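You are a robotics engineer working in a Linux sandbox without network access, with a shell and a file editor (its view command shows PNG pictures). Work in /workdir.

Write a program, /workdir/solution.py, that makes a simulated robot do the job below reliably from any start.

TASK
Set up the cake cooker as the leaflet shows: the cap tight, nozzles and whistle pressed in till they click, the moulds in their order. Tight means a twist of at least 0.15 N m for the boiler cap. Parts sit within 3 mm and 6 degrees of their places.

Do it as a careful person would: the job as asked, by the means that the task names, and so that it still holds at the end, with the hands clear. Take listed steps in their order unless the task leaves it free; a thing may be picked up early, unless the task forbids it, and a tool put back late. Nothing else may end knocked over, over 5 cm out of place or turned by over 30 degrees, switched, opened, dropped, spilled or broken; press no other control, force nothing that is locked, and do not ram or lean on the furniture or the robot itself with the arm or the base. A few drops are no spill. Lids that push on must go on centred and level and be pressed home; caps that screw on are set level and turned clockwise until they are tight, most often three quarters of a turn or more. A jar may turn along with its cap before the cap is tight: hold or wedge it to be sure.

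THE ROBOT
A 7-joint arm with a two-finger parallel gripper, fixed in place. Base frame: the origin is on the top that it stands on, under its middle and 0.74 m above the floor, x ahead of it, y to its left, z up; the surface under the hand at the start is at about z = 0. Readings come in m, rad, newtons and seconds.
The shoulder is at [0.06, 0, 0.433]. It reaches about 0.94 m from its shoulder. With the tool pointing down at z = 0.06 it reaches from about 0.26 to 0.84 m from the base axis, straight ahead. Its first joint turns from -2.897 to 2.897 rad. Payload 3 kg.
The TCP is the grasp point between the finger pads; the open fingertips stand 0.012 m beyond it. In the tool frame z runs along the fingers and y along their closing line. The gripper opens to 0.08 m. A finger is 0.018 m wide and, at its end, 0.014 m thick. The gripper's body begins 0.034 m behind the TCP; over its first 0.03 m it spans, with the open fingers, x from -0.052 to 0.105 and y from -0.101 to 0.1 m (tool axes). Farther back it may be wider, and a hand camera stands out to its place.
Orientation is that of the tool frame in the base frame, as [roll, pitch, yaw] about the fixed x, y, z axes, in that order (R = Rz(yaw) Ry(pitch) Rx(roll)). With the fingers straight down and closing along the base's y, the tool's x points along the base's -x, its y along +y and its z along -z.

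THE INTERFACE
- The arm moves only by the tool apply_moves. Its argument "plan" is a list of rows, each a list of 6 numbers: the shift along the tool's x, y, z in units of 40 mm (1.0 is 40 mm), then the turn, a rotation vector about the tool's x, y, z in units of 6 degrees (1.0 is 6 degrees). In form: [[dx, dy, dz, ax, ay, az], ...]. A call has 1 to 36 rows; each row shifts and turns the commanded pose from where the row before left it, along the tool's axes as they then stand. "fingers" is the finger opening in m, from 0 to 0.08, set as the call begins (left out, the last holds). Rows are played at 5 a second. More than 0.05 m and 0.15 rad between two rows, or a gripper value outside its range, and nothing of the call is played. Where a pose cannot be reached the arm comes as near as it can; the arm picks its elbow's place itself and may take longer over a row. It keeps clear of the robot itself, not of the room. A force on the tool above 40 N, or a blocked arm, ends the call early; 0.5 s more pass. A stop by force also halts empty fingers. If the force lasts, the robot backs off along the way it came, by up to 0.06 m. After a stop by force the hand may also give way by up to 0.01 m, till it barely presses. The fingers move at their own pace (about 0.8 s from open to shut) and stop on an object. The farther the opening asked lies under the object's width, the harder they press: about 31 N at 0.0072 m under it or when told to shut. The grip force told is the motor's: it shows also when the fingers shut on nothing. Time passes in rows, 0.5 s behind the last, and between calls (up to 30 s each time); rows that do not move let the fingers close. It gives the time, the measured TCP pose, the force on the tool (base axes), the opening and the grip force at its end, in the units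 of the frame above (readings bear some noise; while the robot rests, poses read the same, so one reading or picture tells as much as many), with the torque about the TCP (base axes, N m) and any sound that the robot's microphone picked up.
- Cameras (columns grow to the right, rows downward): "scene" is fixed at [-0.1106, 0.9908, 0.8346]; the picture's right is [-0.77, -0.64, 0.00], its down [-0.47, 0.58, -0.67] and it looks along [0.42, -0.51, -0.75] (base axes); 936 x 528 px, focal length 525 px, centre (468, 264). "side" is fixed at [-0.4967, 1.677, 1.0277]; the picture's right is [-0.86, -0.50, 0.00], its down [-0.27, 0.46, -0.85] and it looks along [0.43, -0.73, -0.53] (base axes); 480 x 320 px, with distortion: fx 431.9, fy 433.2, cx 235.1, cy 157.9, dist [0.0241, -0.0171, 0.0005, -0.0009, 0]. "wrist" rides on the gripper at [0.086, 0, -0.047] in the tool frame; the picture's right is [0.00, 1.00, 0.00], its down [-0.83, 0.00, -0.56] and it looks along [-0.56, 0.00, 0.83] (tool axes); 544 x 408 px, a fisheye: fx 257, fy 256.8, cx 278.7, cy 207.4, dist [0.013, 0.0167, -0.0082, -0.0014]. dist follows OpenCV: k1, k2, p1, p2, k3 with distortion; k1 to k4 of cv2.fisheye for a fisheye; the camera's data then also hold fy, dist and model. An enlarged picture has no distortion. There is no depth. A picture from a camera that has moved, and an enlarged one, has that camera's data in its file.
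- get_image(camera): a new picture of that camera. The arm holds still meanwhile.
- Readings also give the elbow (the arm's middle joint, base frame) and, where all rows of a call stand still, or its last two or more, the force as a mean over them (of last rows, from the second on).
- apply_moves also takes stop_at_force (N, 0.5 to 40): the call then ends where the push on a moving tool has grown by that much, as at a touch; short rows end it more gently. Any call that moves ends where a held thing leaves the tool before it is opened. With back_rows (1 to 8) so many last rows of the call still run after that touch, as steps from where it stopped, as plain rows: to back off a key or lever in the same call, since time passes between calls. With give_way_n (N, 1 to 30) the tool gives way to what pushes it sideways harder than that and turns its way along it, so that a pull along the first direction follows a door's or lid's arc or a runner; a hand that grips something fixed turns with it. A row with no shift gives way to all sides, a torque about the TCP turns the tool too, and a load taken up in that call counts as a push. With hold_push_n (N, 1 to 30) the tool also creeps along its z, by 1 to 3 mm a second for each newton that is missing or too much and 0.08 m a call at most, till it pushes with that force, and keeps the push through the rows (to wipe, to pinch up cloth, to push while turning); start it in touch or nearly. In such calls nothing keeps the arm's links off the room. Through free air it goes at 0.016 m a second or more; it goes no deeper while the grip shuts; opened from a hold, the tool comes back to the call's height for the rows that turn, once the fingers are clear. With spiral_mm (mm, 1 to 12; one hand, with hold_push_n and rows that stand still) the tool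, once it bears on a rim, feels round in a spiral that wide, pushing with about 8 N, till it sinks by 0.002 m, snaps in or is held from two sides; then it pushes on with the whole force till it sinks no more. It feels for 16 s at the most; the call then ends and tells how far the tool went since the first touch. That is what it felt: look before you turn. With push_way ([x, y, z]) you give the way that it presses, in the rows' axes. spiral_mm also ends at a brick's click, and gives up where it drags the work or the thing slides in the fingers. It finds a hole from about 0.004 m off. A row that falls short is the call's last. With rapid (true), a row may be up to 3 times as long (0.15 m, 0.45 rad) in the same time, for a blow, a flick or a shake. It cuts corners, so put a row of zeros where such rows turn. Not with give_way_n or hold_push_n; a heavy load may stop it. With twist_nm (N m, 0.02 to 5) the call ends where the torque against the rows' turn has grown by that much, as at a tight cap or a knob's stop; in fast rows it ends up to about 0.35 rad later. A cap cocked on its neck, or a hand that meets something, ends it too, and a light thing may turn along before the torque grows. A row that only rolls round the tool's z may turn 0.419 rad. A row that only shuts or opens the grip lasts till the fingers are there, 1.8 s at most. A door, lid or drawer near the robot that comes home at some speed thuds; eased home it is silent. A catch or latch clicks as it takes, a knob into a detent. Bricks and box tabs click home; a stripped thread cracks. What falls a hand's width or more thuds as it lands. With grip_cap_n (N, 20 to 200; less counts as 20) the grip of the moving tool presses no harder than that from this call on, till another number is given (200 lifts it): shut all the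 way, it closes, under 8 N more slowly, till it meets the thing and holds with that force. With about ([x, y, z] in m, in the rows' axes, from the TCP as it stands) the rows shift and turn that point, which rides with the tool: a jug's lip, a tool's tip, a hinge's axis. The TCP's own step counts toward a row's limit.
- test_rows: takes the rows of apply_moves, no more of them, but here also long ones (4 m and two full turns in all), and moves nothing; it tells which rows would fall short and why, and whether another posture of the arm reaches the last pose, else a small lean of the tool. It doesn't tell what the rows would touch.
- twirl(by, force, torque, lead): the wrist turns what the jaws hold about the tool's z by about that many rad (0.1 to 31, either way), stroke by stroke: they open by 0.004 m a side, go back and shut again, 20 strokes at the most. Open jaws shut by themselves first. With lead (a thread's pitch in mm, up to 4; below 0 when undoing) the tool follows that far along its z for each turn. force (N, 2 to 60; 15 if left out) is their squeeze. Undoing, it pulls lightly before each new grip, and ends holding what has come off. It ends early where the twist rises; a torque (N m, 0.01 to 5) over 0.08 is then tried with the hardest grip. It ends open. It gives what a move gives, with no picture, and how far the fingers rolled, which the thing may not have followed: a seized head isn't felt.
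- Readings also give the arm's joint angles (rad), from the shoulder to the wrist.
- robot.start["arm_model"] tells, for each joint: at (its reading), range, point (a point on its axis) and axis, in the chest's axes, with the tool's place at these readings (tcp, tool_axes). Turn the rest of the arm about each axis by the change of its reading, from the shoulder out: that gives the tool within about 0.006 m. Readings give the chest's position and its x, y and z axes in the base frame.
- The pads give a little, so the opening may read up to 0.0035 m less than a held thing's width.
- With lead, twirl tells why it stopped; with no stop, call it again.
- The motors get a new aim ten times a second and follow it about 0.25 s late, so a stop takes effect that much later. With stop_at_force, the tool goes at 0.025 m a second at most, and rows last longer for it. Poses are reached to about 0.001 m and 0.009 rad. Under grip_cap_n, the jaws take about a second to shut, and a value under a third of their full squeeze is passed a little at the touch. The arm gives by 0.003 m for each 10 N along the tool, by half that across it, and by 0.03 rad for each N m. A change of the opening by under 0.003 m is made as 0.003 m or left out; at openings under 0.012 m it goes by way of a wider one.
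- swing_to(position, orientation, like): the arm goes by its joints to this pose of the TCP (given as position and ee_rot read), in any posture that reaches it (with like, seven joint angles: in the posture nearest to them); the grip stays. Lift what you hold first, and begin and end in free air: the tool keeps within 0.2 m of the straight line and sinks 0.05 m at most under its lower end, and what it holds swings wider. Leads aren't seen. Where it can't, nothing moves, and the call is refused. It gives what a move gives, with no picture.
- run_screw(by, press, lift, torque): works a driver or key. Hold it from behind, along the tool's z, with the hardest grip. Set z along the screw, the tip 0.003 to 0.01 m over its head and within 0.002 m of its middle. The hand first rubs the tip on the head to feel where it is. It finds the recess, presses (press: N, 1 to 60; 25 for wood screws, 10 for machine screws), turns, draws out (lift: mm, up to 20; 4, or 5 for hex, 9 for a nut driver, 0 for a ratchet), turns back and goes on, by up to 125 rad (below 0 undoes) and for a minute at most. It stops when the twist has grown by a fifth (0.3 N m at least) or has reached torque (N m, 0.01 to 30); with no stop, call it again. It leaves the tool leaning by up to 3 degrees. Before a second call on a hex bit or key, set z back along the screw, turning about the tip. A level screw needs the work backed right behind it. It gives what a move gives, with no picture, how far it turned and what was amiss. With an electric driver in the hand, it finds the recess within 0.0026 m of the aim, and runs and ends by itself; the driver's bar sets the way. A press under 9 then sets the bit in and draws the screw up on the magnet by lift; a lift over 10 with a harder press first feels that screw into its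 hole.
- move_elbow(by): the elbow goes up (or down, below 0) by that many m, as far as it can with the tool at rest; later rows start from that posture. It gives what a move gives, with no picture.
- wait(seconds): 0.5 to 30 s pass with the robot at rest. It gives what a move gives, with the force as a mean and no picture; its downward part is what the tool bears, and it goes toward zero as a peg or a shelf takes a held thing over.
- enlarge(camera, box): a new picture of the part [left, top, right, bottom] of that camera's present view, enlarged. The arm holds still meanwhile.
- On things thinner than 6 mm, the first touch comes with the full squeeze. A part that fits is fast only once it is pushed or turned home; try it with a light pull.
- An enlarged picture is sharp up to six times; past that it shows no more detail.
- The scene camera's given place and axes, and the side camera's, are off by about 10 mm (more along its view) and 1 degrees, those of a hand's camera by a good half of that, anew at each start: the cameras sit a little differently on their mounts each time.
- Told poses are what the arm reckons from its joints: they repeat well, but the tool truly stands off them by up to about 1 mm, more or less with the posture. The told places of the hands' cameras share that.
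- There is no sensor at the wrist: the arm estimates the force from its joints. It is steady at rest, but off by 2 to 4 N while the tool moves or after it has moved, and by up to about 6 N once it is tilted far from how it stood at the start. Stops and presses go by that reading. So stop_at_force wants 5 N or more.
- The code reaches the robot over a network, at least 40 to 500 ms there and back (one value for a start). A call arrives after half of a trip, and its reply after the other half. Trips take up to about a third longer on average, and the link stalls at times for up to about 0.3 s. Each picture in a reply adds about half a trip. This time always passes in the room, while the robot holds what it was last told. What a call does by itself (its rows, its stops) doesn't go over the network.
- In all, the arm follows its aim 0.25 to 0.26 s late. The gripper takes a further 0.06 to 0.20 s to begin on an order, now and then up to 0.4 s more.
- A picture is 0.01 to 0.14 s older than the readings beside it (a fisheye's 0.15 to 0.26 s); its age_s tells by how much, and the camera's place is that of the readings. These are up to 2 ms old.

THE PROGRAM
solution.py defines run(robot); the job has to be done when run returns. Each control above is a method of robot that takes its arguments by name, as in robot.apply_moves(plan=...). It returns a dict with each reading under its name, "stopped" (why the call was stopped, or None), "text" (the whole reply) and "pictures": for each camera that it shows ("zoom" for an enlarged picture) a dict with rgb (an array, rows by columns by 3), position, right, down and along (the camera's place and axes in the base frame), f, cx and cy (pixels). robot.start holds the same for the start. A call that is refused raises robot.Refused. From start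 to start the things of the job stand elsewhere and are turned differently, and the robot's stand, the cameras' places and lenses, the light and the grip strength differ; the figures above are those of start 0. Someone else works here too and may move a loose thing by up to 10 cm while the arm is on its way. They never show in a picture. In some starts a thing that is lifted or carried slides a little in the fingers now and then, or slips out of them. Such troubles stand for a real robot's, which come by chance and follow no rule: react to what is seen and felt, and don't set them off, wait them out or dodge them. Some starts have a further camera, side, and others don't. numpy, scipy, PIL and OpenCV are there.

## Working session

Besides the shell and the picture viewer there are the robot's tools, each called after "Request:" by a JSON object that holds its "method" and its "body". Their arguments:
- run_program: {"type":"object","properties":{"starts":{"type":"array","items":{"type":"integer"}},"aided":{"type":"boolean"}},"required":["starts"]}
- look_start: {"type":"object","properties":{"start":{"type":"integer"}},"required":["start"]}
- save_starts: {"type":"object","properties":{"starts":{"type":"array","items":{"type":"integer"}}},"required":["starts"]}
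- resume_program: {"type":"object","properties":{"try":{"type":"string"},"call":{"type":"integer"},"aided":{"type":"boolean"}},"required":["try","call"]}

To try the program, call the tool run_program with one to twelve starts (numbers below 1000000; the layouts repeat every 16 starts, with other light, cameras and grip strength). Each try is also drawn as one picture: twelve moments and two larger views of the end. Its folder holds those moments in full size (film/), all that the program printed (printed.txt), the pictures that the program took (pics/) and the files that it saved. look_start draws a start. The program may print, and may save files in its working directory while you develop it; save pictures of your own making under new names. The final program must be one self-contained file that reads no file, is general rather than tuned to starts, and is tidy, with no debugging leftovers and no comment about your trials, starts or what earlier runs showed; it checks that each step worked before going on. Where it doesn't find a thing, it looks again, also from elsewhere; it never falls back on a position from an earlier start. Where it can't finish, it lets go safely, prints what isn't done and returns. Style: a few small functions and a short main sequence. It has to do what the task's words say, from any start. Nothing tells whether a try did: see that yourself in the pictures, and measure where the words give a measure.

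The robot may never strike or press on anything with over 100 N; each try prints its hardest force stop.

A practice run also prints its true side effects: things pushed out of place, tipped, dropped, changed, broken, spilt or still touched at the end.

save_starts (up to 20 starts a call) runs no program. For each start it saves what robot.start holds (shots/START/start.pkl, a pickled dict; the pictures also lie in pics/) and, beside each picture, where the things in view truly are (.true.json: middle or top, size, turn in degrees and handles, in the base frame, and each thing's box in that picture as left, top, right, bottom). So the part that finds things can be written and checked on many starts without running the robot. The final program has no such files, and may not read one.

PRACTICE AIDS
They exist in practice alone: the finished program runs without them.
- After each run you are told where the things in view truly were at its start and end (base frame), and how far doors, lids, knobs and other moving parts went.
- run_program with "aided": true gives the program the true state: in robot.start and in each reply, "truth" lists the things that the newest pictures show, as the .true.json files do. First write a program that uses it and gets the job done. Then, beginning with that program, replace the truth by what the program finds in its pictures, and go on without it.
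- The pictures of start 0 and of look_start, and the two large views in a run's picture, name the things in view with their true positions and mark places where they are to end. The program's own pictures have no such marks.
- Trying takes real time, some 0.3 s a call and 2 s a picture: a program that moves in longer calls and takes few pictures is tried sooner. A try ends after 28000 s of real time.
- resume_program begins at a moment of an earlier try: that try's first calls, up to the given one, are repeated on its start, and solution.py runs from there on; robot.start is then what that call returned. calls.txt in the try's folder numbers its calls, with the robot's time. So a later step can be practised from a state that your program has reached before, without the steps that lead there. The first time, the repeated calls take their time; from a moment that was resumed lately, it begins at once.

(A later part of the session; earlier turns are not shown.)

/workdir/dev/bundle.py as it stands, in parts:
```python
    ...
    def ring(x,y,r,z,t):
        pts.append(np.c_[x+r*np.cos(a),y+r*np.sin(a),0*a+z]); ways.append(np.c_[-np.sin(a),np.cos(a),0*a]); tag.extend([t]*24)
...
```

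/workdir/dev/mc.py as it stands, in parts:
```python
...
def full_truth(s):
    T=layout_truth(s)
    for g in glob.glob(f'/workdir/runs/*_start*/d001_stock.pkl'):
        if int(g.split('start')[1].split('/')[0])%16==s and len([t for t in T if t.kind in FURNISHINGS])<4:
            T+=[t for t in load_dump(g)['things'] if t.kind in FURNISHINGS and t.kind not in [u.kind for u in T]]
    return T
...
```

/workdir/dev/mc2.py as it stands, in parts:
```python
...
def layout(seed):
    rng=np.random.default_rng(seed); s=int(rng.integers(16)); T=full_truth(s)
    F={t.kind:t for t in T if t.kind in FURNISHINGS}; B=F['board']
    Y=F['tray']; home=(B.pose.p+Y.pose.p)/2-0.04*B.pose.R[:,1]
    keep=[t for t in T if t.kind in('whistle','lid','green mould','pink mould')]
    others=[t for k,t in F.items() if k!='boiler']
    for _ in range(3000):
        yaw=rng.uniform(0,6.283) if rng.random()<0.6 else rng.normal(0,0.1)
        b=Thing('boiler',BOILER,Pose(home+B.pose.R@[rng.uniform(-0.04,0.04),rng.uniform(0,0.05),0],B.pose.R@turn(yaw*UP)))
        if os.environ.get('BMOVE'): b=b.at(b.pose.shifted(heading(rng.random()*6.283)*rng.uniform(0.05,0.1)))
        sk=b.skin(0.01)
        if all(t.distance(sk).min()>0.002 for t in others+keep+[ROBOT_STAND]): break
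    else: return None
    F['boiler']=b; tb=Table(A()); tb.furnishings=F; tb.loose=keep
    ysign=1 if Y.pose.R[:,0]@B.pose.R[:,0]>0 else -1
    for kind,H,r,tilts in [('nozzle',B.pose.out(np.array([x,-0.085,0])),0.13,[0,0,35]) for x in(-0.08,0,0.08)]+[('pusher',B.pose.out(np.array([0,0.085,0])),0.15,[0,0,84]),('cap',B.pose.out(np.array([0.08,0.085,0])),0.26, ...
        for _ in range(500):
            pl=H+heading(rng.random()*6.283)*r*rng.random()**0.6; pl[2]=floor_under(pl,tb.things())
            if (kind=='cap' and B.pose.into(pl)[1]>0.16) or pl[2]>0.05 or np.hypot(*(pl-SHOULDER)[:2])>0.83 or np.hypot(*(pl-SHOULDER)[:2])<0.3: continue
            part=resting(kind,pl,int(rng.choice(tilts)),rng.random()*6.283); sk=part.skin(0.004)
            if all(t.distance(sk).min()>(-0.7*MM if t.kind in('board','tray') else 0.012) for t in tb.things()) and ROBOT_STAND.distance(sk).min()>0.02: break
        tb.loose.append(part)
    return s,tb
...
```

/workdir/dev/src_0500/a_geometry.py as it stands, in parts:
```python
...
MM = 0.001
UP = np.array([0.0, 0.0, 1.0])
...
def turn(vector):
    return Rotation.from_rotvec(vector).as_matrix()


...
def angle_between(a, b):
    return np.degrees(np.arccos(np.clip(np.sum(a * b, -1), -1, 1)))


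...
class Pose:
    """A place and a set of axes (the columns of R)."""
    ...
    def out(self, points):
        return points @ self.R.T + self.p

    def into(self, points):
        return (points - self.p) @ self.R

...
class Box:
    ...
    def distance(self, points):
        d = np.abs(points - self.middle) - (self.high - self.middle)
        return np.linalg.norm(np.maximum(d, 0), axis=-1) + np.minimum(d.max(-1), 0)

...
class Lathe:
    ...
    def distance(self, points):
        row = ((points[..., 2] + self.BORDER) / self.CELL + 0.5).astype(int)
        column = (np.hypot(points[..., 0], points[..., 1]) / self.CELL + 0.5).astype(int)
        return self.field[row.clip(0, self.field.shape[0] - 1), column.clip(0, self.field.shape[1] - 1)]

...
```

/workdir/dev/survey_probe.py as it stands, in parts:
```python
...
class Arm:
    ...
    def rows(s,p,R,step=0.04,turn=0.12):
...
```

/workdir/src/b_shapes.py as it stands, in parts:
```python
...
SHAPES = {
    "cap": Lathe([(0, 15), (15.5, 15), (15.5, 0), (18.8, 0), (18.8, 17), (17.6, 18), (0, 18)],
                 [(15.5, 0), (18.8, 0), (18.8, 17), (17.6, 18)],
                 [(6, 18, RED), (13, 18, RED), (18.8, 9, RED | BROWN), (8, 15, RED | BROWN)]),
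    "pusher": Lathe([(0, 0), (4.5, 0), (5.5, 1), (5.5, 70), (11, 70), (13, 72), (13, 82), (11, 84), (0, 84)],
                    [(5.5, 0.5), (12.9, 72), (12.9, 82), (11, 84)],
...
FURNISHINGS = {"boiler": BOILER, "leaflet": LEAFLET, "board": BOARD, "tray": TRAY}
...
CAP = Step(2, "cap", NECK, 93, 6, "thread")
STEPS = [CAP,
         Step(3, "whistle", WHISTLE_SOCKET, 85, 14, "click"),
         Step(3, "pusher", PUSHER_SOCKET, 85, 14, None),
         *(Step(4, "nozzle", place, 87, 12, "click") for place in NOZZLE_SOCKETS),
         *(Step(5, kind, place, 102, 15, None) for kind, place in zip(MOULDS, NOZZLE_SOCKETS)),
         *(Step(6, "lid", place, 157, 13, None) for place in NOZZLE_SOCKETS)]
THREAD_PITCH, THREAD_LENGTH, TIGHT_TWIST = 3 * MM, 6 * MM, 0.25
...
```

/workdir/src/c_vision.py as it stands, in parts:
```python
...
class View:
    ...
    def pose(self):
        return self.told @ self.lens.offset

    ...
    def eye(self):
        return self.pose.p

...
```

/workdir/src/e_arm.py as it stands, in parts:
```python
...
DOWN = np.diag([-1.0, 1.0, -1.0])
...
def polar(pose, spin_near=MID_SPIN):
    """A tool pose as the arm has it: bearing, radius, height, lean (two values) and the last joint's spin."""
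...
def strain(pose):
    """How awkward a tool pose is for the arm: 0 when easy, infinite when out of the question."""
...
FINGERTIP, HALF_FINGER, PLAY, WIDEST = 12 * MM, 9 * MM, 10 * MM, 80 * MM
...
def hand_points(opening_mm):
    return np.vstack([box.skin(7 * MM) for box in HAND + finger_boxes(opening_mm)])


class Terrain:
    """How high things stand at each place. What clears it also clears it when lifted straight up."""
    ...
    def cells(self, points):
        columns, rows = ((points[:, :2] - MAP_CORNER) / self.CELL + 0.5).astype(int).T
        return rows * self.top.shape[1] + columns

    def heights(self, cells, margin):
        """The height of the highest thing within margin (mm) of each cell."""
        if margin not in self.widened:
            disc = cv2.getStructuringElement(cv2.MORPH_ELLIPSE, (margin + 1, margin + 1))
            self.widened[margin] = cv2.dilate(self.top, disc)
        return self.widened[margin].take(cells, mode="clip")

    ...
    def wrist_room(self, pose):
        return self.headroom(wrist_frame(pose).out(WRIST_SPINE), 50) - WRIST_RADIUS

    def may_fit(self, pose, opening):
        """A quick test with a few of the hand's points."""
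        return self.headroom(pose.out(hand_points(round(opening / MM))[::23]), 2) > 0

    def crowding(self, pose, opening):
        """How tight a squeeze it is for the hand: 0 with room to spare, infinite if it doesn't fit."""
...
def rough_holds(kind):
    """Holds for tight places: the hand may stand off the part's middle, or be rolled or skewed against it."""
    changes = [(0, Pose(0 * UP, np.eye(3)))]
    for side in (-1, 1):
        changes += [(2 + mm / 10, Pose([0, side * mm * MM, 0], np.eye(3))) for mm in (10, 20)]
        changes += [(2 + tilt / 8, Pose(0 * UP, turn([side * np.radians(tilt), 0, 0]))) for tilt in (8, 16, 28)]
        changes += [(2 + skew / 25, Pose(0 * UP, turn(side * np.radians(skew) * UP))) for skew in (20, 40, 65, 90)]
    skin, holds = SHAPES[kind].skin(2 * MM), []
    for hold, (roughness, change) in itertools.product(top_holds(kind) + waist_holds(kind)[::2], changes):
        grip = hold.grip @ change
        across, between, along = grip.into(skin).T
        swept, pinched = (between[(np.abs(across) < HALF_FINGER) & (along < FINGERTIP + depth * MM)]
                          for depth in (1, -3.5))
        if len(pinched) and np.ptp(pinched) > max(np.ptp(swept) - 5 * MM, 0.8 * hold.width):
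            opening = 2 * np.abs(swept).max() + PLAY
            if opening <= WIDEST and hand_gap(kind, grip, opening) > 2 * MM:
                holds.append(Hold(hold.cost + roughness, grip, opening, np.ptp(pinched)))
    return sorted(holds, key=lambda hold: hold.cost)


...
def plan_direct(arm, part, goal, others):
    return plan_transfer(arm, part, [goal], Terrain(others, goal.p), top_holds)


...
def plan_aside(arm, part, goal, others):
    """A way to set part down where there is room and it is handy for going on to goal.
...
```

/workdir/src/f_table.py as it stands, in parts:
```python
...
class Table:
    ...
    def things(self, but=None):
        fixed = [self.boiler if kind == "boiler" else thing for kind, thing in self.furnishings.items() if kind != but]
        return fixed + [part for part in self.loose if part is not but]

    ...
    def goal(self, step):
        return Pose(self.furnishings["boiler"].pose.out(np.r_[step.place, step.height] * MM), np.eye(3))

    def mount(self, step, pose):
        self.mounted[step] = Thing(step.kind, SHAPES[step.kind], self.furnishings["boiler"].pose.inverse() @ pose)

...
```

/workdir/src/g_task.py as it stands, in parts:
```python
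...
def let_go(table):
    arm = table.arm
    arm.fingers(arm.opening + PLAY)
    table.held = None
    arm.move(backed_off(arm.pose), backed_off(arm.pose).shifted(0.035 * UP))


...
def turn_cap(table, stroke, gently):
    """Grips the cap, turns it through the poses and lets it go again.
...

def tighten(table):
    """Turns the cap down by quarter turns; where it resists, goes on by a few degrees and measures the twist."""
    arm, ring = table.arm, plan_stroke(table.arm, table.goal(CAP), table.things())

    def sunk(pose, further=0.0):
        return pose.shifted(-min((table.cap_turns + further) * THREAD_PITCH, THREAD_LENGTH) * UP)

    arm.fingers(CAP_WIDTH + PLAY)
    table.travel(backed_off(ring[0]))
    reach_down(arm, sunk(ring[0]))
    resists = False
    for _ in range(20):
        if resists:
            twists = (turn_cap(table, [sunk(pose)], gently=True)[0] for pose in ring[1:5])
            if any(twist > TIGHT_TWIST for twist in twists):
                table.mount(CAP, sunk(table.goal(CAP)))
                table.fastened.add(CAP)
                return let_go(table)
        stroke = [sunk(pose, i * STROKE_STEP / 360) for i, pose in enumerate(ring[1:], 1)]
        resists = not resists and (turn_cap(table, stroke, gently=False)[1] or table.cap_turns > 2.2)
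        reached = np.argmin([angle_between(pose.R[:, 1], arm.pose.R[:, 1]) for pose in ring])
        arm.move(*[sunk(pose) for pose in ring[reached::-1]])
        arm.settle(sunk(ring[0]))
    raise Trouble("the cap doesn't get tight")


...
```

```bash
cd /workdir; cat > dev/lay2.py <<'E'
import sys; sys.argv=sys.argv[:1]
exec(open('/workdir/dev/mc2.py').read())
def row(tag,p,F,loose):
    L=F['leaflet'].pose.into(p.middle); B=F['boiler'].pose.into(p.middle); d=np.abs(B[:2])-[0.1167,0.0716]
    db=np.linalg.norm(np.maximum(d,0)); dl=np.linalg.norm([max(abs(L[0])-0.21,0),L[1]])
    dn=min(np.linalg.norm((q.middle-p.middle)[:2]) for q in loose if q is not p)
    return f"{tag} {p.kind[:6]:6} boiler {db/MM:4.0f} leaflet {dl/MM:4.0f} (x {L[0]/MM:4.0f}) part {dn/MM:4.0f}",db,dl
for s in range(16):
    T=full_truth(s); F={t.kind:t for t in T if t.kind in FURNISHINGS}; loose=[t for t in T if t.kind in SHAPES]
    for p in loose:
        r,db,dl=row(f'L{s:2}',p,F,loose)
        if p.kind in('cap','yellow mould','pusher','nozzle') and (db<0.075 or dl<0.11): print(r)
for seed in (101,127,131,184,186,194,204,219):
    s,tb=layout(seed); print(row(f'S{seed}',[p for p in tb.loose if p.kind=='cap'][0],tb.furnishings,tb.loose)[0])
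E
OMP_NUM_THREADS=1 python3 dev/lay2.py; grep -h "plan cap" runs/02[2346]_*/log.txt | sort -k4,4n | tail -8
```

```text
L 0 yellow boiler   54 leaflet   86 (x   34) part  224
L 0 nozzle boiler   71 leaflet  289 (x -194) part  102
L 0 cap    boiler   54 leaflet  188 (x -178) part  102
L 1 cap    boiler   60 leaflet  164 (x -191) part  140
L 2 yellow boiler   85 leaflet   65 (x  158) part  122
L 2 cap    boiler   62 leaflet  185 (x -204) part   92
L 3 yellow boiler   66 leaflet   73 (x   29) part   79
L 3 nozzle boiler   46 leaflet  274 (x -131) part   76
L 3 cap    boiler   71 leaflet   69 (x  -50) part   79
L 4 yellow boiler   81 leaflet   98 (x  176) part   89
L 4 cap    boiler   65 leaflet  190 (x -197) part  121
L 5 yellow boiler   92 leaflet   48 (x   29) part   95
L 5 nozzle boiler   71 leaflet  284 (x -150) part   87
L 5 cap    boiler   83 leaflet   62 (x  -64) part   95
L 6 yellow boiler   55 leaflet  129 (x  223) part  111
L 6 nozzle boiler   66 leaflet  240 (x -139) part  120
L 6 cap    boiler   61 leaflet   72 (x   26) part  205
L 7 yellow boiler   66 leaflet   81 (x  -89) part  150
L 7 cap    boiler  131 leaflet   66 (x -237) part  150
L 8 yellow boiler  151 leaflet   69 (x  197) part   96
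L 9 yellow boiler   90 leaflet  108 (x  124) part  144
L 9 cap    boiler   88 leaflet   55 (x -195) part  160
L10 nozzle boiler   56 leaflet  242 (x -161) part   69
L10 cap    boiler   51 leaflet   79 (x -154) part  163
L11 yellow boiler   52 leaflet   84 (x  -57) part  100
L11 nozzle boiler   66 leaflet  301 (x -191) part  159
L11 cap    boiler   86 leaflet   50 (x   37) part  100
L12 yellow boiler   75 leaflet  133 (x  181) part   94
L12 pusher boiler  223 leaflet   56 (x -254) part  124
L13 cap    boiler   50 leaflet   85 (x    5) part  260
L14 pusher boiler  145 leaflet   37 (x -222) part  103
L15 yellow boiler   54 leaflet   58 (x  114) part  185
L15 pusher boiler  148 leaflet   83 (x -260) part   77
L15 cap    boiler   74 leaflet   80 (x -184) part   77
S101 cap    boiler   71 leaflet   44 (x -146) part  197
S127 cap    boiler   43 leaflet   44 (x -104) part  134
S131 cap    boiler   77 leaflet   38 (x  -11) part  279
S184 cap    boiler   60 leaflet   71 (x  -81) part  233
S186 cap    boiler   75 leaflet   54 (x -134) part  172
S194 cap    boiler   62 leaflet   48 (x -112) part   97
S204 cap    boiler   52 leaflet   46 (x -118) part  155
S219 cap    boiler   60 leaflet   42 (x  -30) part  216
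   plan cap False 0.9 [0.85 0.5  0.02 0.31 0.42 0.62] [ 0.74  0.34  0.11 -0.27  0.45 -0.55] 0.047
   plan cap False 0.92 [ 0.98  0.6   0.03 -0.15  0.09 -1.  ] [ 0.72  0.37  0.11 -0.07  0.16 -0.39] 0.047
   plan cap False 1.09 [0.83 0.53 0.02 0.15 0.32 0.43] [0.74 0.34 0.11 0.17 0.31 0.5 ] 0.047 top_holds
   plan cap False 1.12 [0.83 0.53 0.02 0.14 0.32 0.42] [ 0.74  0.34  0.11 -0.07  0.34 -0.2 ] 0.047
   plan cap False 1.41 [ 1.14  0.51  0.03 -0.5  -0.16 -1.89] [0.96 0.25 0.11 0.1  0.51 0.2 ] 0.047 top_holds
   plan cap False 1.43 [ 1.14  0.51  0.03 -0.5  -0.17 -1.89] [0.96 0.25 0.11 0.11 0.51 0.2 ] 0.047
   plan cap False 5.18 [0.85 0.55 0.02 0.17 0.04 1.31] [0.72 0.35 0.11 0.08 0.15 0.48] 0.047
   plan cap False 5.29 [0.62 0.45 0.02 0.23 0.26 0.74] [0.74 0.34 0.11 0.22 0.27 0.68] 0.047
```

```bash
cd /workdir; cat > dev/why.py <<'E'
import sys; SEEDS=eval(sys.argv[1]); KIND=sys.argv[2].replace('_',' '); sys.argv=sys.argv[:1]
exec(open('/workdir/dev/mc2.py').read())
for seed in SEEDS:
    s,tb=layout(seed); part=[p for p in tb.loose if p.kind==KIND][0]; others=tb.things(part); ter=Terrain(others); rows=[]
    for lean in range(-40,41,5):
      for shallow in (0,5,9):
       for off in (0,-6,6):
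        a=turn([0,np.radians(lean),0])@DOWN; l=np.radians(lean); h=3*MM+(FINGERTIP-shallow*MM)*np.cos(l)+HALF_FINGER*abs(np.sin(l))
        g=Pose(h*UP-shallow*MM*a[:,2]+off*MM*a[:,0],a)
        for yaw in range(0,360,5):
            tool=Pose(part.pose.p,turn(np.radians(yaw)*UP))@g
            if not ter.may_fit(tool,0.047): continue
            pts=tool.out(hand_points(47)); body=hand_points(47)[:,2]<-0.01
            gap=min(t.distance(pts[body]).min() for t in others if np.linalg.norm(t.middle-part.middle)<0.4)
            rows.append((round(gap/MM,1),lean,shallow,off,yaw,round(strain(tool),1),round(ter.wrist_room(tool)/MM),round(ter.crowding(tool,0.047),1)))
    print(seed,part.middle); 
    for r in sorted(rows,reverse=True)[:3]: print('  any',*r)
    for r in sorted([r for r in rows if r[5]<9 and r[6]>=6],reverse=True)[:4]: print('  reach',*r)
    for r in sorted([r for r in rows if r[5]<9 and r[6]>=6 and r[3]==0],reverse=True)[:2]: print('  centred',*r)
E
OMP_NUM_THREADS=1 python3 dev/why.py 184,186,194,101,204 cap
```

```text
184 [0.413 0.427 0.009]
  any 19.5 25 0 6 15 0.2 115 inf
  any 19.0 25 5 6 15 0.2 115 inf
  any 18.2 20 9 6 20 0.1 95 inf
  reach 19.5 25 0 6 15 0.2 115 inf
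  reach 19.0 25 5 6 15 0.2 115 inf
  reach 18.2 20 9 6 20 0.1 95 inf
  reach 18.2 20 9 6 15 0.1 94 inf
  centred 11.4 30 5 0 5 0.3 89 inf
  centred 10.6 30 0 0 0 0.3 95 inf
186 [0.427 0.537 0.009]
  any 12.6 10 5 0 340 0.0 72 inf
  any 12.3 20 0 6 350 0.1 91 inf
  any 11.6 20 5 6 355 0.1 92 inf
  reach 12.6 10 5 0 340 0.0 72 inf
  reach 12.3 20 0 6 350 0.1 91 inf
  reach 11.6 20 5 6 355 0.1 92 inf
  reach 10.5 20 5 6 15 0.1 111 inf
  centred 12.6 10 5 0 340 0.0 72 inf
  centred 8.8 10 0 0 200 0.0 44 inf
194 [0.428 0.427 0.009]
  any 1.3 10 9 6 215 2.3 44 inf
  any 1.3 10 0 6 210 2.0 44 inf
  any 1.1 5 9 0 215 0.8 55 inf
  reach 1.3 10 9 6 215 2.3 44 inf
  reach 1.3 10 0 6 210 2.0 44 inf
  reach 1.1 5 9 0 215 0.8 55 inf
  reach 0.8 10 5 6 215 2.3 44 inf
  centred 1.1 5 9 0 215 0.8 55 inf
  centred 0.8 5 5 0 215 0.8 55 inf
101 [0.435 0.431 0.009]
  any 16.6 -5 0 -6 0 0.2 56 inf
  any 16.3 -5 5 -6 0 0.2 56 inf
  any 12.9 5 0 0 355 0.0 71 inf
  reach 16.6 -5 0 -6 0 0.2 56 inf
  reach 16.3 -5 5 -6 0 0.2 56 inf
  reach 12.9 5 0 0 355 0.0 71 inf
  reach 12.5 10 0 6 5 0.0 84 5
  centred 12.9 5 0 0 355 0.0 71 inf
  centred 10.9 -5 0 0 0 0.2 56 inf
204 [0.433 0.416 0.009]
  any 7.1 15 5 6 20 0.0 79 5
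  any 7.0 15 9 6 20 0.0 79 inf
  any 5.8 15 0 6 20 0.0 79 5
  reach 7.1 15 5 6 20 0.0 79 5
  reach 7.0 15 9 6 20 0.0 79 inf
  reach 5.8 15 0 6 20 0.0 79 5
  reach 4.6 20 0 6 15 0.1 86 inf
  centred 3.6 15 0 0 10 0.0 75 inf
  centred 3.4 15 0 0 20 0.0 77 inf
```

```bash
cd /workdir; cat >> dev/why.py <<'E'
    for r in sorted([r for r in rows if r[5]<9 and r[6]>=6],reverse=True)[:3]:
        _,lean,shallow,off,yaw=r[:5]
        a=turn([0,np.radians(lean),0])@DOWN; l=np.radians(lean); h=3*MM+(FINGERTIP-shallow*MM)*np.cos(l)+HALF_FINGER*abs(np.sin(l))
        tool=Pose(part.pose.p,turn(np.radians(yaw)*UP))@Pose(h*UP-shallow*MM*a[:,2]+off*MM*a[:,0],a)
        H=hand_points(47); pts=tool.out(H); room=pts[:,2]-ter.heights(ter.cells(pts),2); i=np.argmin(room)
        print('   worst',H[i]/MM,pts[i],room[i]/MM,[(t.kind,round(t.distance(pts[i:i+1])[0]/MM,1)) for t in others if t.distance(pts[i:i+1])[0]<0.03])
E
OMP_NUM_THREADS=1 python3 dev/why.py 184,186,194,101,204 cap | grep -v "any\|reach\|centred"
```

```text
184 [0.413 0.427 0.009]
   worst [-9.  37.5 12. ] [0.401 0.463 0.006] -3.4533069550031734 [('board', np.float64(-3.5))]
   worst [-9.  37.5 12. ] [0.403 0.463 0.006] -3.453307886325748 [('board', np.float64(-3.5))]
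   worst [-9.  37.5 12. ] [0.401 0.463 0.005] -3.936896596815934 [('board', np.float64(-3.9))]
186 [0.427 0.537 0.009]
   worst [-9.  37.5 12. ] [0.447 0.57  0.003] -5.988528512418273 [('board', np.float64(-3.0))]
   worst [-9.  37.5 12. ] [0.432 0.574 0.005] -3.936394613948211 [('board', np.float64(-3.9))]
   worst [-9.  23.5 12. ] [0.43  0.561 0.005] -3.9363918199804853 [('board', np.float64(-0.4))]
194 [0.428 0.427 0.009]
   worst [-53. -18. -70.] [0.369 0.407 0.077] -6.544396244118872 [('boiler', np.float64(2.5))]
   worst [-53. -18. -70.] [0.368 0.413 0.077] -6.544396244118872 [('boiler', np.float64(2.2))]
   worst [  3.  -37.5  12. ] [0.409 0.459 0.004] -4.954130699597912 [('board', np.float64(0.8))]
101 [0.435 0.431 0.009]
   worst [ 9.    37.5    5.333] [0.433 0.469 0.01 ] 1.1731036787176532 [('board', np.float64(1.2))]
   worst [ 9.    37.5    5.333] [0.433 0.469 0.01 ] 1.1731036787176532 [('board', np.float64(1.2))]
   worst [ 9.  37.5 12. ] [0.429 0.47  0.005] -4.422324464266175 [('board', np.float64(-3.1))]
204 [0.433 0.416 0.009]
   worst [-9.    37.5    5.333] [0.423 0.452 0.011] 1.9924201666390984 [('board', np.float64(2.8))]
   worst [-9.  37.5 12. ] [0.422 0.452 0.005] -4.447085341954688 [('board', np.float64(2.3))]
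   worst [-9.    37.5    5.333] [0.421 0.451 0.011] 1.9924201666391017 [('board', np.float64(3.2))]
```

```bash
cd /workdir; python3 - <<'E'
def rep(p,a,b):
    s=open(p).read(); assert a in s,(p,a); open(p,'w').write(s.replace(a,b))
rep('src/e_arm.py','''    changes = [(0, Pose(0 * UP, np.eye(3)))]
''','''    changes = [(abs(off) / 3 + back / 3 + lean / 5, Pose([off * MM, 0, -back * MM], turn([0, np.radians(lean), 0])))
               for off, back, lean in itertools.product((0, -6, 6), (0, 4, 8), (0, 5))]
''')
E
sed -i "s/else 0.012) for t in tb.things())/else 0.027) for t in tb.things())/" dev/mc2.py; cp dev/mc2.py dev/mc2_old.py;  sed -i "s/else 0.027) for t in tb.things())/else 0.012) for t in tb.things())/" dev/mc2_old.py; OMP_NUM_THREADS=1 python3 dev/mc2_old.py 101,127,131,184,186,194,204,219
```

```text
ok 101 L4 (0.27,0.30,-167) capA3.1>0 26s
ok 127 L8 (0.29,0.27,-161) capA9.2>0 28s
ok 131 L7 (0.30,0.30,-92) capA5.4>0 25s
ok 184 L5 (0.27,0.32,49) capA3.0>0 pushd5.4 25s
ok 186 L0 (0.30,0.39,-81) capA2.8>0 21s
ok 194 L15 (0.29,0.31,-91) capA9.5>0 23s
ok 204 L11 (0.29,0.33,-18) capA4.7>0 25s
ok 219 L2 (0.31,0.39,-94) capA3.7>0 25s
```

```bash
cd /workdir; (OMP_NUM_THREADS=1 python3 dev/mc2.py 1000 200 > dev/mc2_a.txt; BMOVE=1 OMP_NUM_THREADS=1 python3 dev/mc2.py 1300 60 > dev/mc2_b.txt); for f in a b; do cut -d' ' -f1 dev/mc2_$f.txt | sort | uniq -c; grep FAIL dev/mc2_$f.txt | cut -c1-200; done
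```

```text
Still running in the background as job /tmp/bash_jobs.1000/a408ccd3d4e1 (pid 10152).
```

```bash
cat /tmp/bash_jobs.1000/a408ccd3d4e1/stdout; cd /workdir; grep -E "d(1[0-9]|[89])\.|A(1[0-9]|[89])\." dev/mc2_a.txt | cut -c1-150
```

```text
      1 FAIL
    199 ok
FAIL 1089 L2 (0.31,0.37,113) no grip on the pusher fits [0.575 0.618 0.01 ] [] 11s
      1 FAIL
     59 ok
FAIL 1344 L0 (0.38,0.43,-82) capd3.1 no grip on the pusher fits [0.564 0.656 0.01 ] [] 10s
ok 1021 L2 (0.29,0.35,-94) capA8.1>0 35s
ok 1033 L9 (0.30,0.30,-84) pushd9.7 10s
ok 1035 L3 (0.30,0.27,-166) pushd13.0 10s
ok 1046 L0 (0.29,0.41,-89) pushA3.6>84 pushd8.3 13s
ok 1060 L1 (0.28,0.32,-117) whisA4.8>90 capd8.0 whisd7.6 32s
ok 1081 L9 (0.32,0.33,-98) capA14.3>0 30s
ok 1087 L7 (0.31,0.32,-93) pushA8.4>84 pushd5.0 12s
ok 1091 L9 (0.30,0.31,156) pushd9.0 10s
ok 1135 L13 (0.30,0.30,66) pushd13.2 lidd3.6 10s
ok 1137 L13 (0.27,0.31,-90) pushd11.8 10s
ok 1143 L4 (0.28,0.32,9) pushd10.9 10s
ok 1149 L15 (0.29,0.28,-96) pushd8.5 lidd4.9 10s
ok 1152 L13 (0.29,0.34,-16) capA9.7>0 13s
ok 1153 L0 (0.29,0.41,-97) pushA14.9>84 pushd7.7 15s
ok 1160 L5 (0.28,0.30,-157) capd8.3 pushA7.4>84 pushd5.3 20s
ok 1170 L9 (0.30,0.29,42) pushd12.0 9s
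```

```bash
cd /workdir; cat > dev/why2.py <<'E'
import sys; SEEDS=eval(sys.argv[1]); sys.argv=sys.argv[:1]
exec(open('/workdir/dev/mc2.py').read())
for seed in SEEDS:
    s,tb=layout(seed)
    for st in STEPS[:3]:
        part=[p for p in tb.loose if p.kind==st.kind][0]; o=tb.things(part); g=tb.goal(st); pl=plan_direct(tb.arm,part,g,o)
        if pl and pl.cost>7:
            ter=Terrain(o,g.p); f=lambda t:f"{polar(t).round(2)} strain {strain(t):.1f} crowd {ter.crowding(t,pl.opening):.1f} wr {ter.wrist_room(t)/MM:.0f} ask {t.R[2,1]:.2f}"
            a=plan_aside(tb.arm,part,g,o)
            print(seed,st.kind,round(pl.cost,1),'lean',round(angle_between(pl.held.pose.axis,-UP)),'aside',a and round(a.cost,1),'\n    take',f(pl.take),'\n    give',f(pl.give))
        tb.loose.remove(part); tb.mount(st,g)
E
OMP_NUM_THREADS=1 python3 dev/why2.py 1033,1035,1091,1135,1137,1143,1149,1170,1160
```

```text
1033 pusher 9.7 lean 60 aside 2.7 
    take [ 1.01  0.69  0.03 -0.28  0.31 -0.75] strain 1.1 crowd 0.8 wr 116 ask 0.00 
    give [ 0.81  0.42  0.16  1.02 -0.24 -1.34] strain 2.3 crowd 0.0 wr 175 ask 0.00
1035 pusher 13.0 lean 50 aside 6.4 
    take [ 1.03  0.81  0.02 -0.36 -0.47 -2.5 ] strain 2.0 crowd 5.0 wr 41 ask 0.00 
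    give [ 0.76  0.34  0.17 -0.86 -0.15  1.4 ] strain 1.3 crowd 0.0 wr 98 ask 0.00
1091 pusher 9.0 lean 60 aside 1.6 
    take [ 1.1   0.58  0.03 -0.29  0.3  -0.77] strain 0.1 crowd 0.3 wr 107 ask 0.00 
    give [ 0.87  0.35  0.16 -0.24  1.02 -3.38] strain 2.6 crowd 0.3 wr 166 ask 0.00
1135 pusher 13.2 lean 60 aside 3.7 
    take [ 1.19  0.74  0.03  0.44  0.11 -2.22] strain 2.5 crowd 5.0 wr 140 ask -0.17 
    give [ 1.04  0.37  0.16 -1.04 -0.08 -1.64] strain 2.3 crowd 0.0 wr 128 ask 0.00
1137 pusher 11.8 lean 60 aside 1.9 
    take [0.93 0.61 0.03 0.26 0.33 0.66] strain 0.1 crowd 5.0 wr 102 ask -0.00 
    give [ 0.88  0.4   0.16  1.   -0.31 -1.27] strain 2.3 crowd 0.0 wr 175 ask 0.00
1143 pusher 10.9 lean 60 aside 1.6 
    take [ 0.98  0.62  0.03  0.06  0.41 -3.  ] strain 0.1 crowd 5.0 wr 132 ask 0.00 
    give [ 1.06  0.43  0.16 -0.57  0.88 -0.57] strain 2.3 crowd 0.0 wr 125 ask 0.00
1149 pusher 8.5 lean 60 aside 2.1 
    take [ 1.25  0.73  0.03  0.03 -0.42 -0.08] strain 2.0 crowd 0.8 wr 83 ask 0.00 
    give [0.79 0.4  0.16 0.99 0.33 1.25] strain 2.3 crowd 0.0 wr 185 ask 0.00
1170 pusher 12.0 lean 60 aside 1.5 
    take [ 1.17  0.74  0.03  0.45  0.05 -2.09] strain 1.3 crowd 5.0 wr 136 ask -0.17 
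    give [ 1.02  0.39  0.16 -0.95  0.44 -1.14] strain 2.3 crowd 0.0 wr 141 ask 0.00
1160 cap 8.3 lean 20 aside 12.4 
    take [ 1.23  0.81  0.02  0.14 -0.32 -0.4 ] strain 2.7 crowd 5.0 wr 81 ask 0.00 
    give [ 0.94  0.28  0.11  0.23  0.27 -2.43] strain 0.1 crowd 0.0 wr 170 ask 0.00
```

```bash
cd /workdir; cat dev/tilts.py; python3 dev/tilts.py 026; grep -h "stroke True" runs/026_*/log.txt | awk '{print $4,$5}' | tr '\n' ';'
```

```text
# true tilt of mounted parts along a run
import glob,pickle,sys
for d in sorted(glob.glob('/workdir/runs/%s*'%sys.argv[1])):
    last={}
    for g in sorted(glob.glob(d+'/d*.pkl')):
        D=pickle.load(open(g,'rb'))
        for v,_ in D['views']:
            for t in v.get('truth') or []:
                if t['centre'][2]>0.09 and 'mould' in t['name'] and 'lid' not in t['name'] and abs(t['centre'][2]-0.136)<0.003:
                    k=t['name']
                    if last.get(k,0)!=t['tilt']: print(d[-12:],g.split('/')[-1],k,t['centre'],t['tilt'])
                    last[k]=t['tilt']
0.48 0.0;0.51 0.01;0.54 0.0;0.57 0.0;2.04 0.22;2.07 0.39;0.1 0.09;0.13 0.0;0.15 0.01;0.18 0.07;2.03 0.3;0.25 0.01;0.28 0.04;0.31 -0.03;0.34 0.01;2.02 0.35;0.88 0.01;0.9 0.01;0.93 0.01;0.96 0.16;1.13 0.03;1.15 0.05;1.18 0.06;1.21 0.01;1.88 0.03;1.91 0.0;1.94 0.23;1.97 0.15;2.04 0.39;1.28 0.03;1.31 0.02;1.33 0.0;1.36 0.13;1.53 0.06;1.56 0.02;1.58 -0.09;1.61 -0.08;1.99 0.25;2.02 0.14;2.04 0.18;2.07 0.51;0.07 0.21;0.1 0.13;0.12 -0.02;0.15 -0.03;0.37 -0.01;0.39 -0.06;0.42 -0.04;0.45 0.03;0.59 0.01;0.62 0.03;0.65 0.03;0.68 0.04;1.32 -0.01;1.35 0.05;1.37 0.08;1.4 0.07;1.94 0.19;1.97 -0.12;2.0 0.14;2.02 0.34;0.97 0.02;1.0 0.04;1.02 0.01;1.05 -0.01;2.02 0.18;2.04 0.3;2.03 0.49;
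```

```bash
cd /workdir; for d in runs/019_* runs/02[0-6]_*; do echo "${d:5:3}_${d##*start} $(grep -h "stroke \(True\|False\)" $d/log.txt | awk '{ if($2=="True") printf "%s:%s ",$4,$5; else if ($3=="True") printf "[%s] ",$4}')"; done | cut -c1-260
```

```text
019_100 [0.4] 0.43:-0.01 0.46:0.04 0.49:0.05 0.51:-0.01 [1.7] 1.72:0.0 1.75:0.04 1.78:0.01 1.81:0.05 [2.04] 2.06:0.41 
019_103 [0.85] 0.88:0.17 0.91:0.03 0.93:-0.01 0.96:-0.01 [1.65] 1.68:0.11 1.71:0.01 1.74:0.17 1.76:0.03 [1.97] 1.99:0.18 2.02:0.22 2.05:0.23 2.07:0.39 
019_105 [0.91] 0.94:0.06 0.97:0.08 0.99:-0.02 1.02:-0.05 [1.14] 1.17:0.01 1.19:-0.06 1.22:0.0 1.25:0.01 [1.32] 1.34:0.06 1.37:-0.05 1.4:0.05 1.43:0.01 [1.99] 2.01:0.37 
019_106 [1.97] 2.0:0.19 2.02:0.26 
019_109 [1.96] 1.98:0.19 2.01:0.21 2.04:0.43 
019_97 [1.96] 1.99:0.12 2.02:0.42 
020_110 [1.99] 2.02:0.41 
020_111 [1.96] 1.99:0.21 2.02:0.28 
020_113 [1.97] 1.99:0.23 2.02:0.36 
020_115 
020_120 [2.0] 2.03:0.64 
020_124 [2.01] 2.04:0.45 
021_110 [1.97] 2.0:0.16 2.03:0.18 2.05:0.61 
021_115 
021_120 [2.02] 2.05:0.67 
021_128 [1.99] 2.01:0.16 2.04:0.41 
021_130 [2.01] 2.03:0.36 
021_133 
022_142 [2.01] 2.03:0.57 
022_143 [2.01] 2.04:0.11 2.07:0.35 
022_145 [0.53] 0.56:-0.04 0.58:0.01 0.61:0.02 0.64:0.09 [2.02] 2.05:0.35 
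022_151 [1.96] 1.99:0.29 
022_152 [2.0] 2.03:0.4 
022_156 [0.11] 0.13:0.18 0.16:-0.01 0.19:0.07 0.22:0.01 [0.5] 0.53:0.02 0.56:0.0 0.58:-0.01 0.61:0.0 [1.66] 1.69:0.01 1.71:0.01 1.74:-0.01 1.77:0.02 [1.93] 1.96:0.18 1.99:0.23 2.02:0.36 
023_161 [1.98] 2.01:0.55 
023_163 [1.0] 1.03:0.01 1.06:-0.02 1.08:0.05 1.11:0.01 [1.7] 1.73:0.01 1.76:0.01 1.78:0.03 1.81:0.03 [2.02] 2.05:0.19 2.08:0.2 2.1:0.34 
023_165 [1.05] 1.08:0.04 1.11:0.07 1.13:0.02 1.16:-0.04 [2.01] 2.03:0.45 
023_170 [2.05] 2.08:0.3 
023_171 [2.01] 2.03:0.56 
023_173 [2.01] 2.03:0.57 
024_163 [2.05] 2.08:0.29 
024_170 [1.99] 2.01:0.38 
024_176 [2.0] 2.02:0.44 
024_178 [0.67] 0.7:-0.01 0.73:-0.09 0.76:-0.19 0.78:0.06 [1.87] 1.9:-0.02 1.92:0.02 1.95:0.13 1.98:0.15 [2.01] 2.03:0.25 2.06:0.24 2.08:0.1 2.11:0.42 
024_180 [2.04] 2.07:0.33 
024_182 [2.01] 2.04:0.24 2.06:0.57 
025_195 [0.58] 0.6:0.2 0.63:0.04 0.66:0.1 0.69:0.16 [1.17] 1.2:-0.09 1.23:0.05 1.26:0.03 1.29:0.02 [2.02] 2.05:0.43 
025_197 [2.04] 2.06:0.39 
025_200 [0.38] 0.41:-0.08 0.44:0.02 0.47:-0.06 0.5:0.02 [2.03] 2.05:0.46 
025_204 [0.53] 0.56:-0.09 0.59:0.0 0.61:-0.02 0.64:-0.06 [0.79] 0.81:0.03 0.84:-0.02 0.87:0.01 0.9:0.02 [1.57] 1.6:0.0 1.63:-0.02 1.66:-0.03 1.68:0.01 [1.99] 2.02:0.27 
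025_206 [1.96] 1.99:0.16 2.02:0.19 2.04:0.5 
025_208 [1.96] 1.99:0.27 
026_209 [0.45] 0.48:0.0 0.51:0.01 0.54:0.0 0.57:0.0 [2.01] 2.04:0.22 2.07:0.39 
026_210 [0.07] 0.1:0.09 0.13:0.0 0.15:0.01 0.18:0.07 [2.0] 2.03:0.3 
026_212 [0.22] 0.25:0.01 0.28:0.04 0.31:-0.03 0.34:0.01 [1.99] 2.02:0.35 
026_215 [0.85] 0.88:0.01 0.9:0.01 0.93:0.01 0.96:0.16 [1.1] 1.13:0.03 1.15:0.05 1.18:0.06 1.21:0.01 [1.85] 1.88:0.03 1.91:0.0 1.94:0.23 1.97:0.15 [2.01] 2.04:0.39 
026_216 [1.25] 1.28:0.03 1.31:0.02 1.33:0.0 1.36:0.13 [1.5] 1.53:0.06 1.56:0.02 1.58:-0.09 1.61:-0.08 [1.96] 1.99:0.25 2.02:0.14 2.04:0.18 2.07:0.51 
026_217 [0.04] 0.07:0.21 0.1:0.13 0.12:-0.02 0.15:-0.03 [0.34] 0.37:-0.01 0.39:-0.06 0.42:-0.04 0.45:0.03 [0.56] 0.59:0.01 0.62:0.03 0.65:0.03 0.68:0.04 [1.29] 1.32:-0.01 1.35:0.05 1.37:0.08 1.4:0.07 [1.91] 1.94:0.19 1.97:-0.12 2.0:0.14 2.02:0.34 
026_220 [0.94] 0.97:0.02 1.0:0.04 1.02:0.01 1.05:-0.01 [1.99] 2.02:0.18 2.04:0.3 
026_221 [2.0] 2.03:0.49 
```

```bash
cd /workdir; grep -B14 -A8 "stroke True False 0.07 0.21" runs/026_*/log.txt | cut -c1-230
```

```text
runs/026_start217/log.txt-      . t=178.9 n=3  p=[0.3481, 0.3941, 0.1342] F=[-1.2, 0.1, 1.2] T=[-0.13, -0.01, 0.27] w=0.0462 q=[1.8, 0.7, -0.8, 2.3, 0.6, 0.5, -1.5] 
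runs/026_start217/log.txt-      . t=180.8 n=5 {'stop_at_force': 8} p=[0.347, 0.394, 0.1087] F=[-0.8, -1.2, 1.5] T=[-0.03, 0.26, 0.32] w=0.0462 q=[1.8, 0.7, -0.7, 2.3, 0.7, 0.5, -1.5] 
runs/026_start217/log.txt-      . t=182.3 n=3  p=[0.3484, 0.3937, 0.1101] F=[-0.2, -0.5, 1.3] T=[-0.28, 0.27, 0.12] w=0.0462 q=[1.8, 0.7, -0.7, 2.3, 0.7, 0.5, -1.5] 
runs/026_start217/log.txt-      . t=183.8 n=3  p=[0.3469, 0.3939, 0.1097] F=[-1.0, -1.0, -0.3] T=[-0.16, 0.18, 0.2] w=0.0462 q=[1.8, 0.7, -0.7, 2.3, 0.7, 0.5, -1.5] 
runs/026_start217/log.txt-      . t=185.2 n=3  p=[0.3478, 0.3946, 0.1085] F=[-0.5, -0.2, 0.9] T=[-0.23, 0.13, 0.11] w=0.0462 q=[1.8, 0.7, -0.7, 2.3, 0.7, 0.5, -1.5] 
runs/026_start217/log.txt-      . t=186.8 n=3 {'fingers': 0.0} p=[0.3473, 0.3941, 0.1081] F=[-2.9, 0.6, 0.4] T=[-0.16, 0.28, 0.02] w=0.0357 q=[1.8, 0.7, -0.7, 2.3, 0.7, 0.5, -1.5] 
runs/026_start217/log.txt-      . t=188.9 n=18 {'twist_nm': 0.25} p=[0.348, 0.394, 0.1083] F=[-1.7, -0.5, 1.5] T=[-0.08, 0.21, 0.25] w=0.0357 q=[1.8, 0.7, -0.7, 2.3, 0.7, 0.6, -1.3] {'stopped': 'stopped in row 4: the torque grew b
runs/026_start217/log.txt-      . t=190.7 n=3 {'fingers': 0.0468} p=[0.348, 0.394, 0.1083] F=[-0.4, -0.1, 1.4] T=[0.0, 0.15, 0.31] w=0.0465 q=[1.8, 0.7, -0.7, 2.3, 0.7, 0.6, -1.3] 
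runs/026_start217/log.txt-   stroke False True 0.04 -0.06 0.0 
runs/026_start217/log.txt-      . t=192.4 n=4  p=[0.3479, 0.3943, 0.1092] F=[-0.5, -0.1, 0.2] T=[-0.23, 0.04, 0.2] w=0.0465 q=[1.8, 0.7, -0.7, 2.3, 0.7, 0.5, -1.5] 
runs/026_start217/log.txt-      . t=193.9 n=3  p=[0.3475, 0.3938, 0.109] F=[-0.3, -0.4, 0.4] T=[-0.24, 0.04, 0.11] w=0.0465 q=[1.8, 0.7, -0.7, 2.3, 0.7, 0.5, -1.5] 
runs/026_start217/log.txt-      . t=196.0 n=3 {'fingers': 0.0} p=[0.3475, 0.3938, 0.109] F=[-0.2, -0.3, 0.5] T=[-0.26, 0.07, 0.1] w=0.0363 q=[1.8, 0.7, -0.7, 2.3, 0.7, 0.5, -1.5] 
runs/026_start217/log.txt-      . t=198.9 n=10  p=[0.3477, 0.3939, 0.1089] F=[1.4, -0.1, 0.2] T=[0.08, 0.26, 0.35] w=0.0363 q=[1.8, 0.7, -0.7, 2.3, 0.7, 0.5, -1.4] 
runs/026_start217/log.txt-      . t=200.5 n=3 {'fingers': 0.0468} p=[0.3477, 0.3939, 0.1088] F=[-0.1, -0.7, -0.1] T=[0.05, 0.17, 0.14] w=0.0471 q=[1.8, 0.7, -0.7, 2.3, 0.7, 0.5, -1.4] 
runs/026_start217/log.txt:   stroke True False 0.07 0.21 0.3 
runs/026_start217/log.txt-      . t=202.4 n=3 {'fingers': 0.0} p=[0.3477, 0.394, 0.1089] F=[0.0, -0.4, 0.1] T=[0.05, 0.15, 0.11] w=0.0363 q=[1.8, 0.7, -0.7, 2.3, 0.7, 0.5, -1.4] 
runs/026_start217/log.txt-      . t=205.3 n=10  p=[0.348, 0.394, 0.1087] F=[1.5, 2.5, -0.2] T=[-0.19, 0.18, 0.33] w=0.0363 q=[1.8, 0.7, -0.7, 2.3, 0.7, 0.6, -1.2] 
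runs/026_start217/log.txt-      . t=207.0 n=3 {'fingers': 0.0468} p=[0.3472, 0.3935, 0.1098] F=[-1.1, 0.8, 0.5] T=[-0.28, 0.27, 0.2] w=0.0471 q=[1.8, 0.7, -0.7, 2.3, 0.7, 0.6, -1.2] 
runs/026_start217/log.txt-   stroke True False 0.1 0.13 0.1 
runs/026_start217/log.txt-      . t=208.8 n=3 {'fingers': 0.0} p=[0.3477, 0.3937, 0.1099] F=[-1.3, 0.0, 3.4] T=[-0.06, 0.11, 0.2] w=0.0363 q=[1.8, 0.7, -0.8, 2.3, 0.8, 0.6, -1.3] 
runs/026_start217/log.txt-      . t=211.8 n=10  p=[0.3479, 0.3937, 0.1098] F=[-0.8, -2.8, 4.6] T=[-0.08, -0.22, 0.08] w=0.036 q=[1.8, 0.8, -0.8, 2.2, 0.8, 0.6, -1.1] 
runs/026_start217/log.txt-      . t=213.8 n=3 {'fingers': 0.0468} p=[0.3479, 0.3936, 0.1098] F=[-1.5, 0.0, 1.0] T=[-0.07, -0.17, 0.1] w=0.0471 q=[1.8, 0.8, -0.8, 2.2, 0.8, 0.6, -1.1] 
runs/026_start217/log.txt-   stroke True False 0.12 -0.02 0.1 
```

```bash
cd /workdir; python3 - <<'E'
def rep(p,a,b):
    s=open(p).read(); assert a in s,(p,a); open(p,'w').write(s.replace(a,b))
rep('src/g_task.py','''def tighten(table):
    """Turns the cap down by quarter turns; where it resists, goes on by a few degrees and measures the twist."""
''','''def proves_tight(table, poses):
    """Turns the cap on by a few degrees at a time. The torque reads noisily, so the twist has to be high twice."""
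    twists = []
    for pose in poses:
        twists.append(turn_cap(table, [pose], gently=True)[0])
        if sum(twist > TIGHT_TWIST for twist in twists) == 2:
            return True
        if len(twists) > 2 and max(twists[-3:]) < TIGHT_TWIST / 2:
            break
    return False


def tighten(table):
    """Turns the cap down by quarter turns, and measures the twist wherever it resists."""
''')
rep('src/g_task.py','''        if resists:
            twists = (turn_cap(table, [sunk(pose)], gently=True)[0] for pose in ring[1:5])
            if any(twist > TIGHT_TWIST for twist in twists):
                table.mount(CAP, sunk(table.goal(CAP)))
                table.fastened.add(CAP)
                return let_go(table)
''','''        if resists and proves_tight(table, map(sunk, ring[1:])):
            table.mount(CAP, sunk(table.goal(CAP)))
            table.fastened.add(CAP)
            return let_go(table)
''')
rep('src/e_arm.py','''    """Holds for tight places: the hand may stand off the part's middle, or be rolled or skewed against it."""''','''    """Holds for tight places: the hand may stand back or off the part's middle, or be rolled or skewed against it."""''')
E
sh dev/build.sh
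```

```text
(no output)
```

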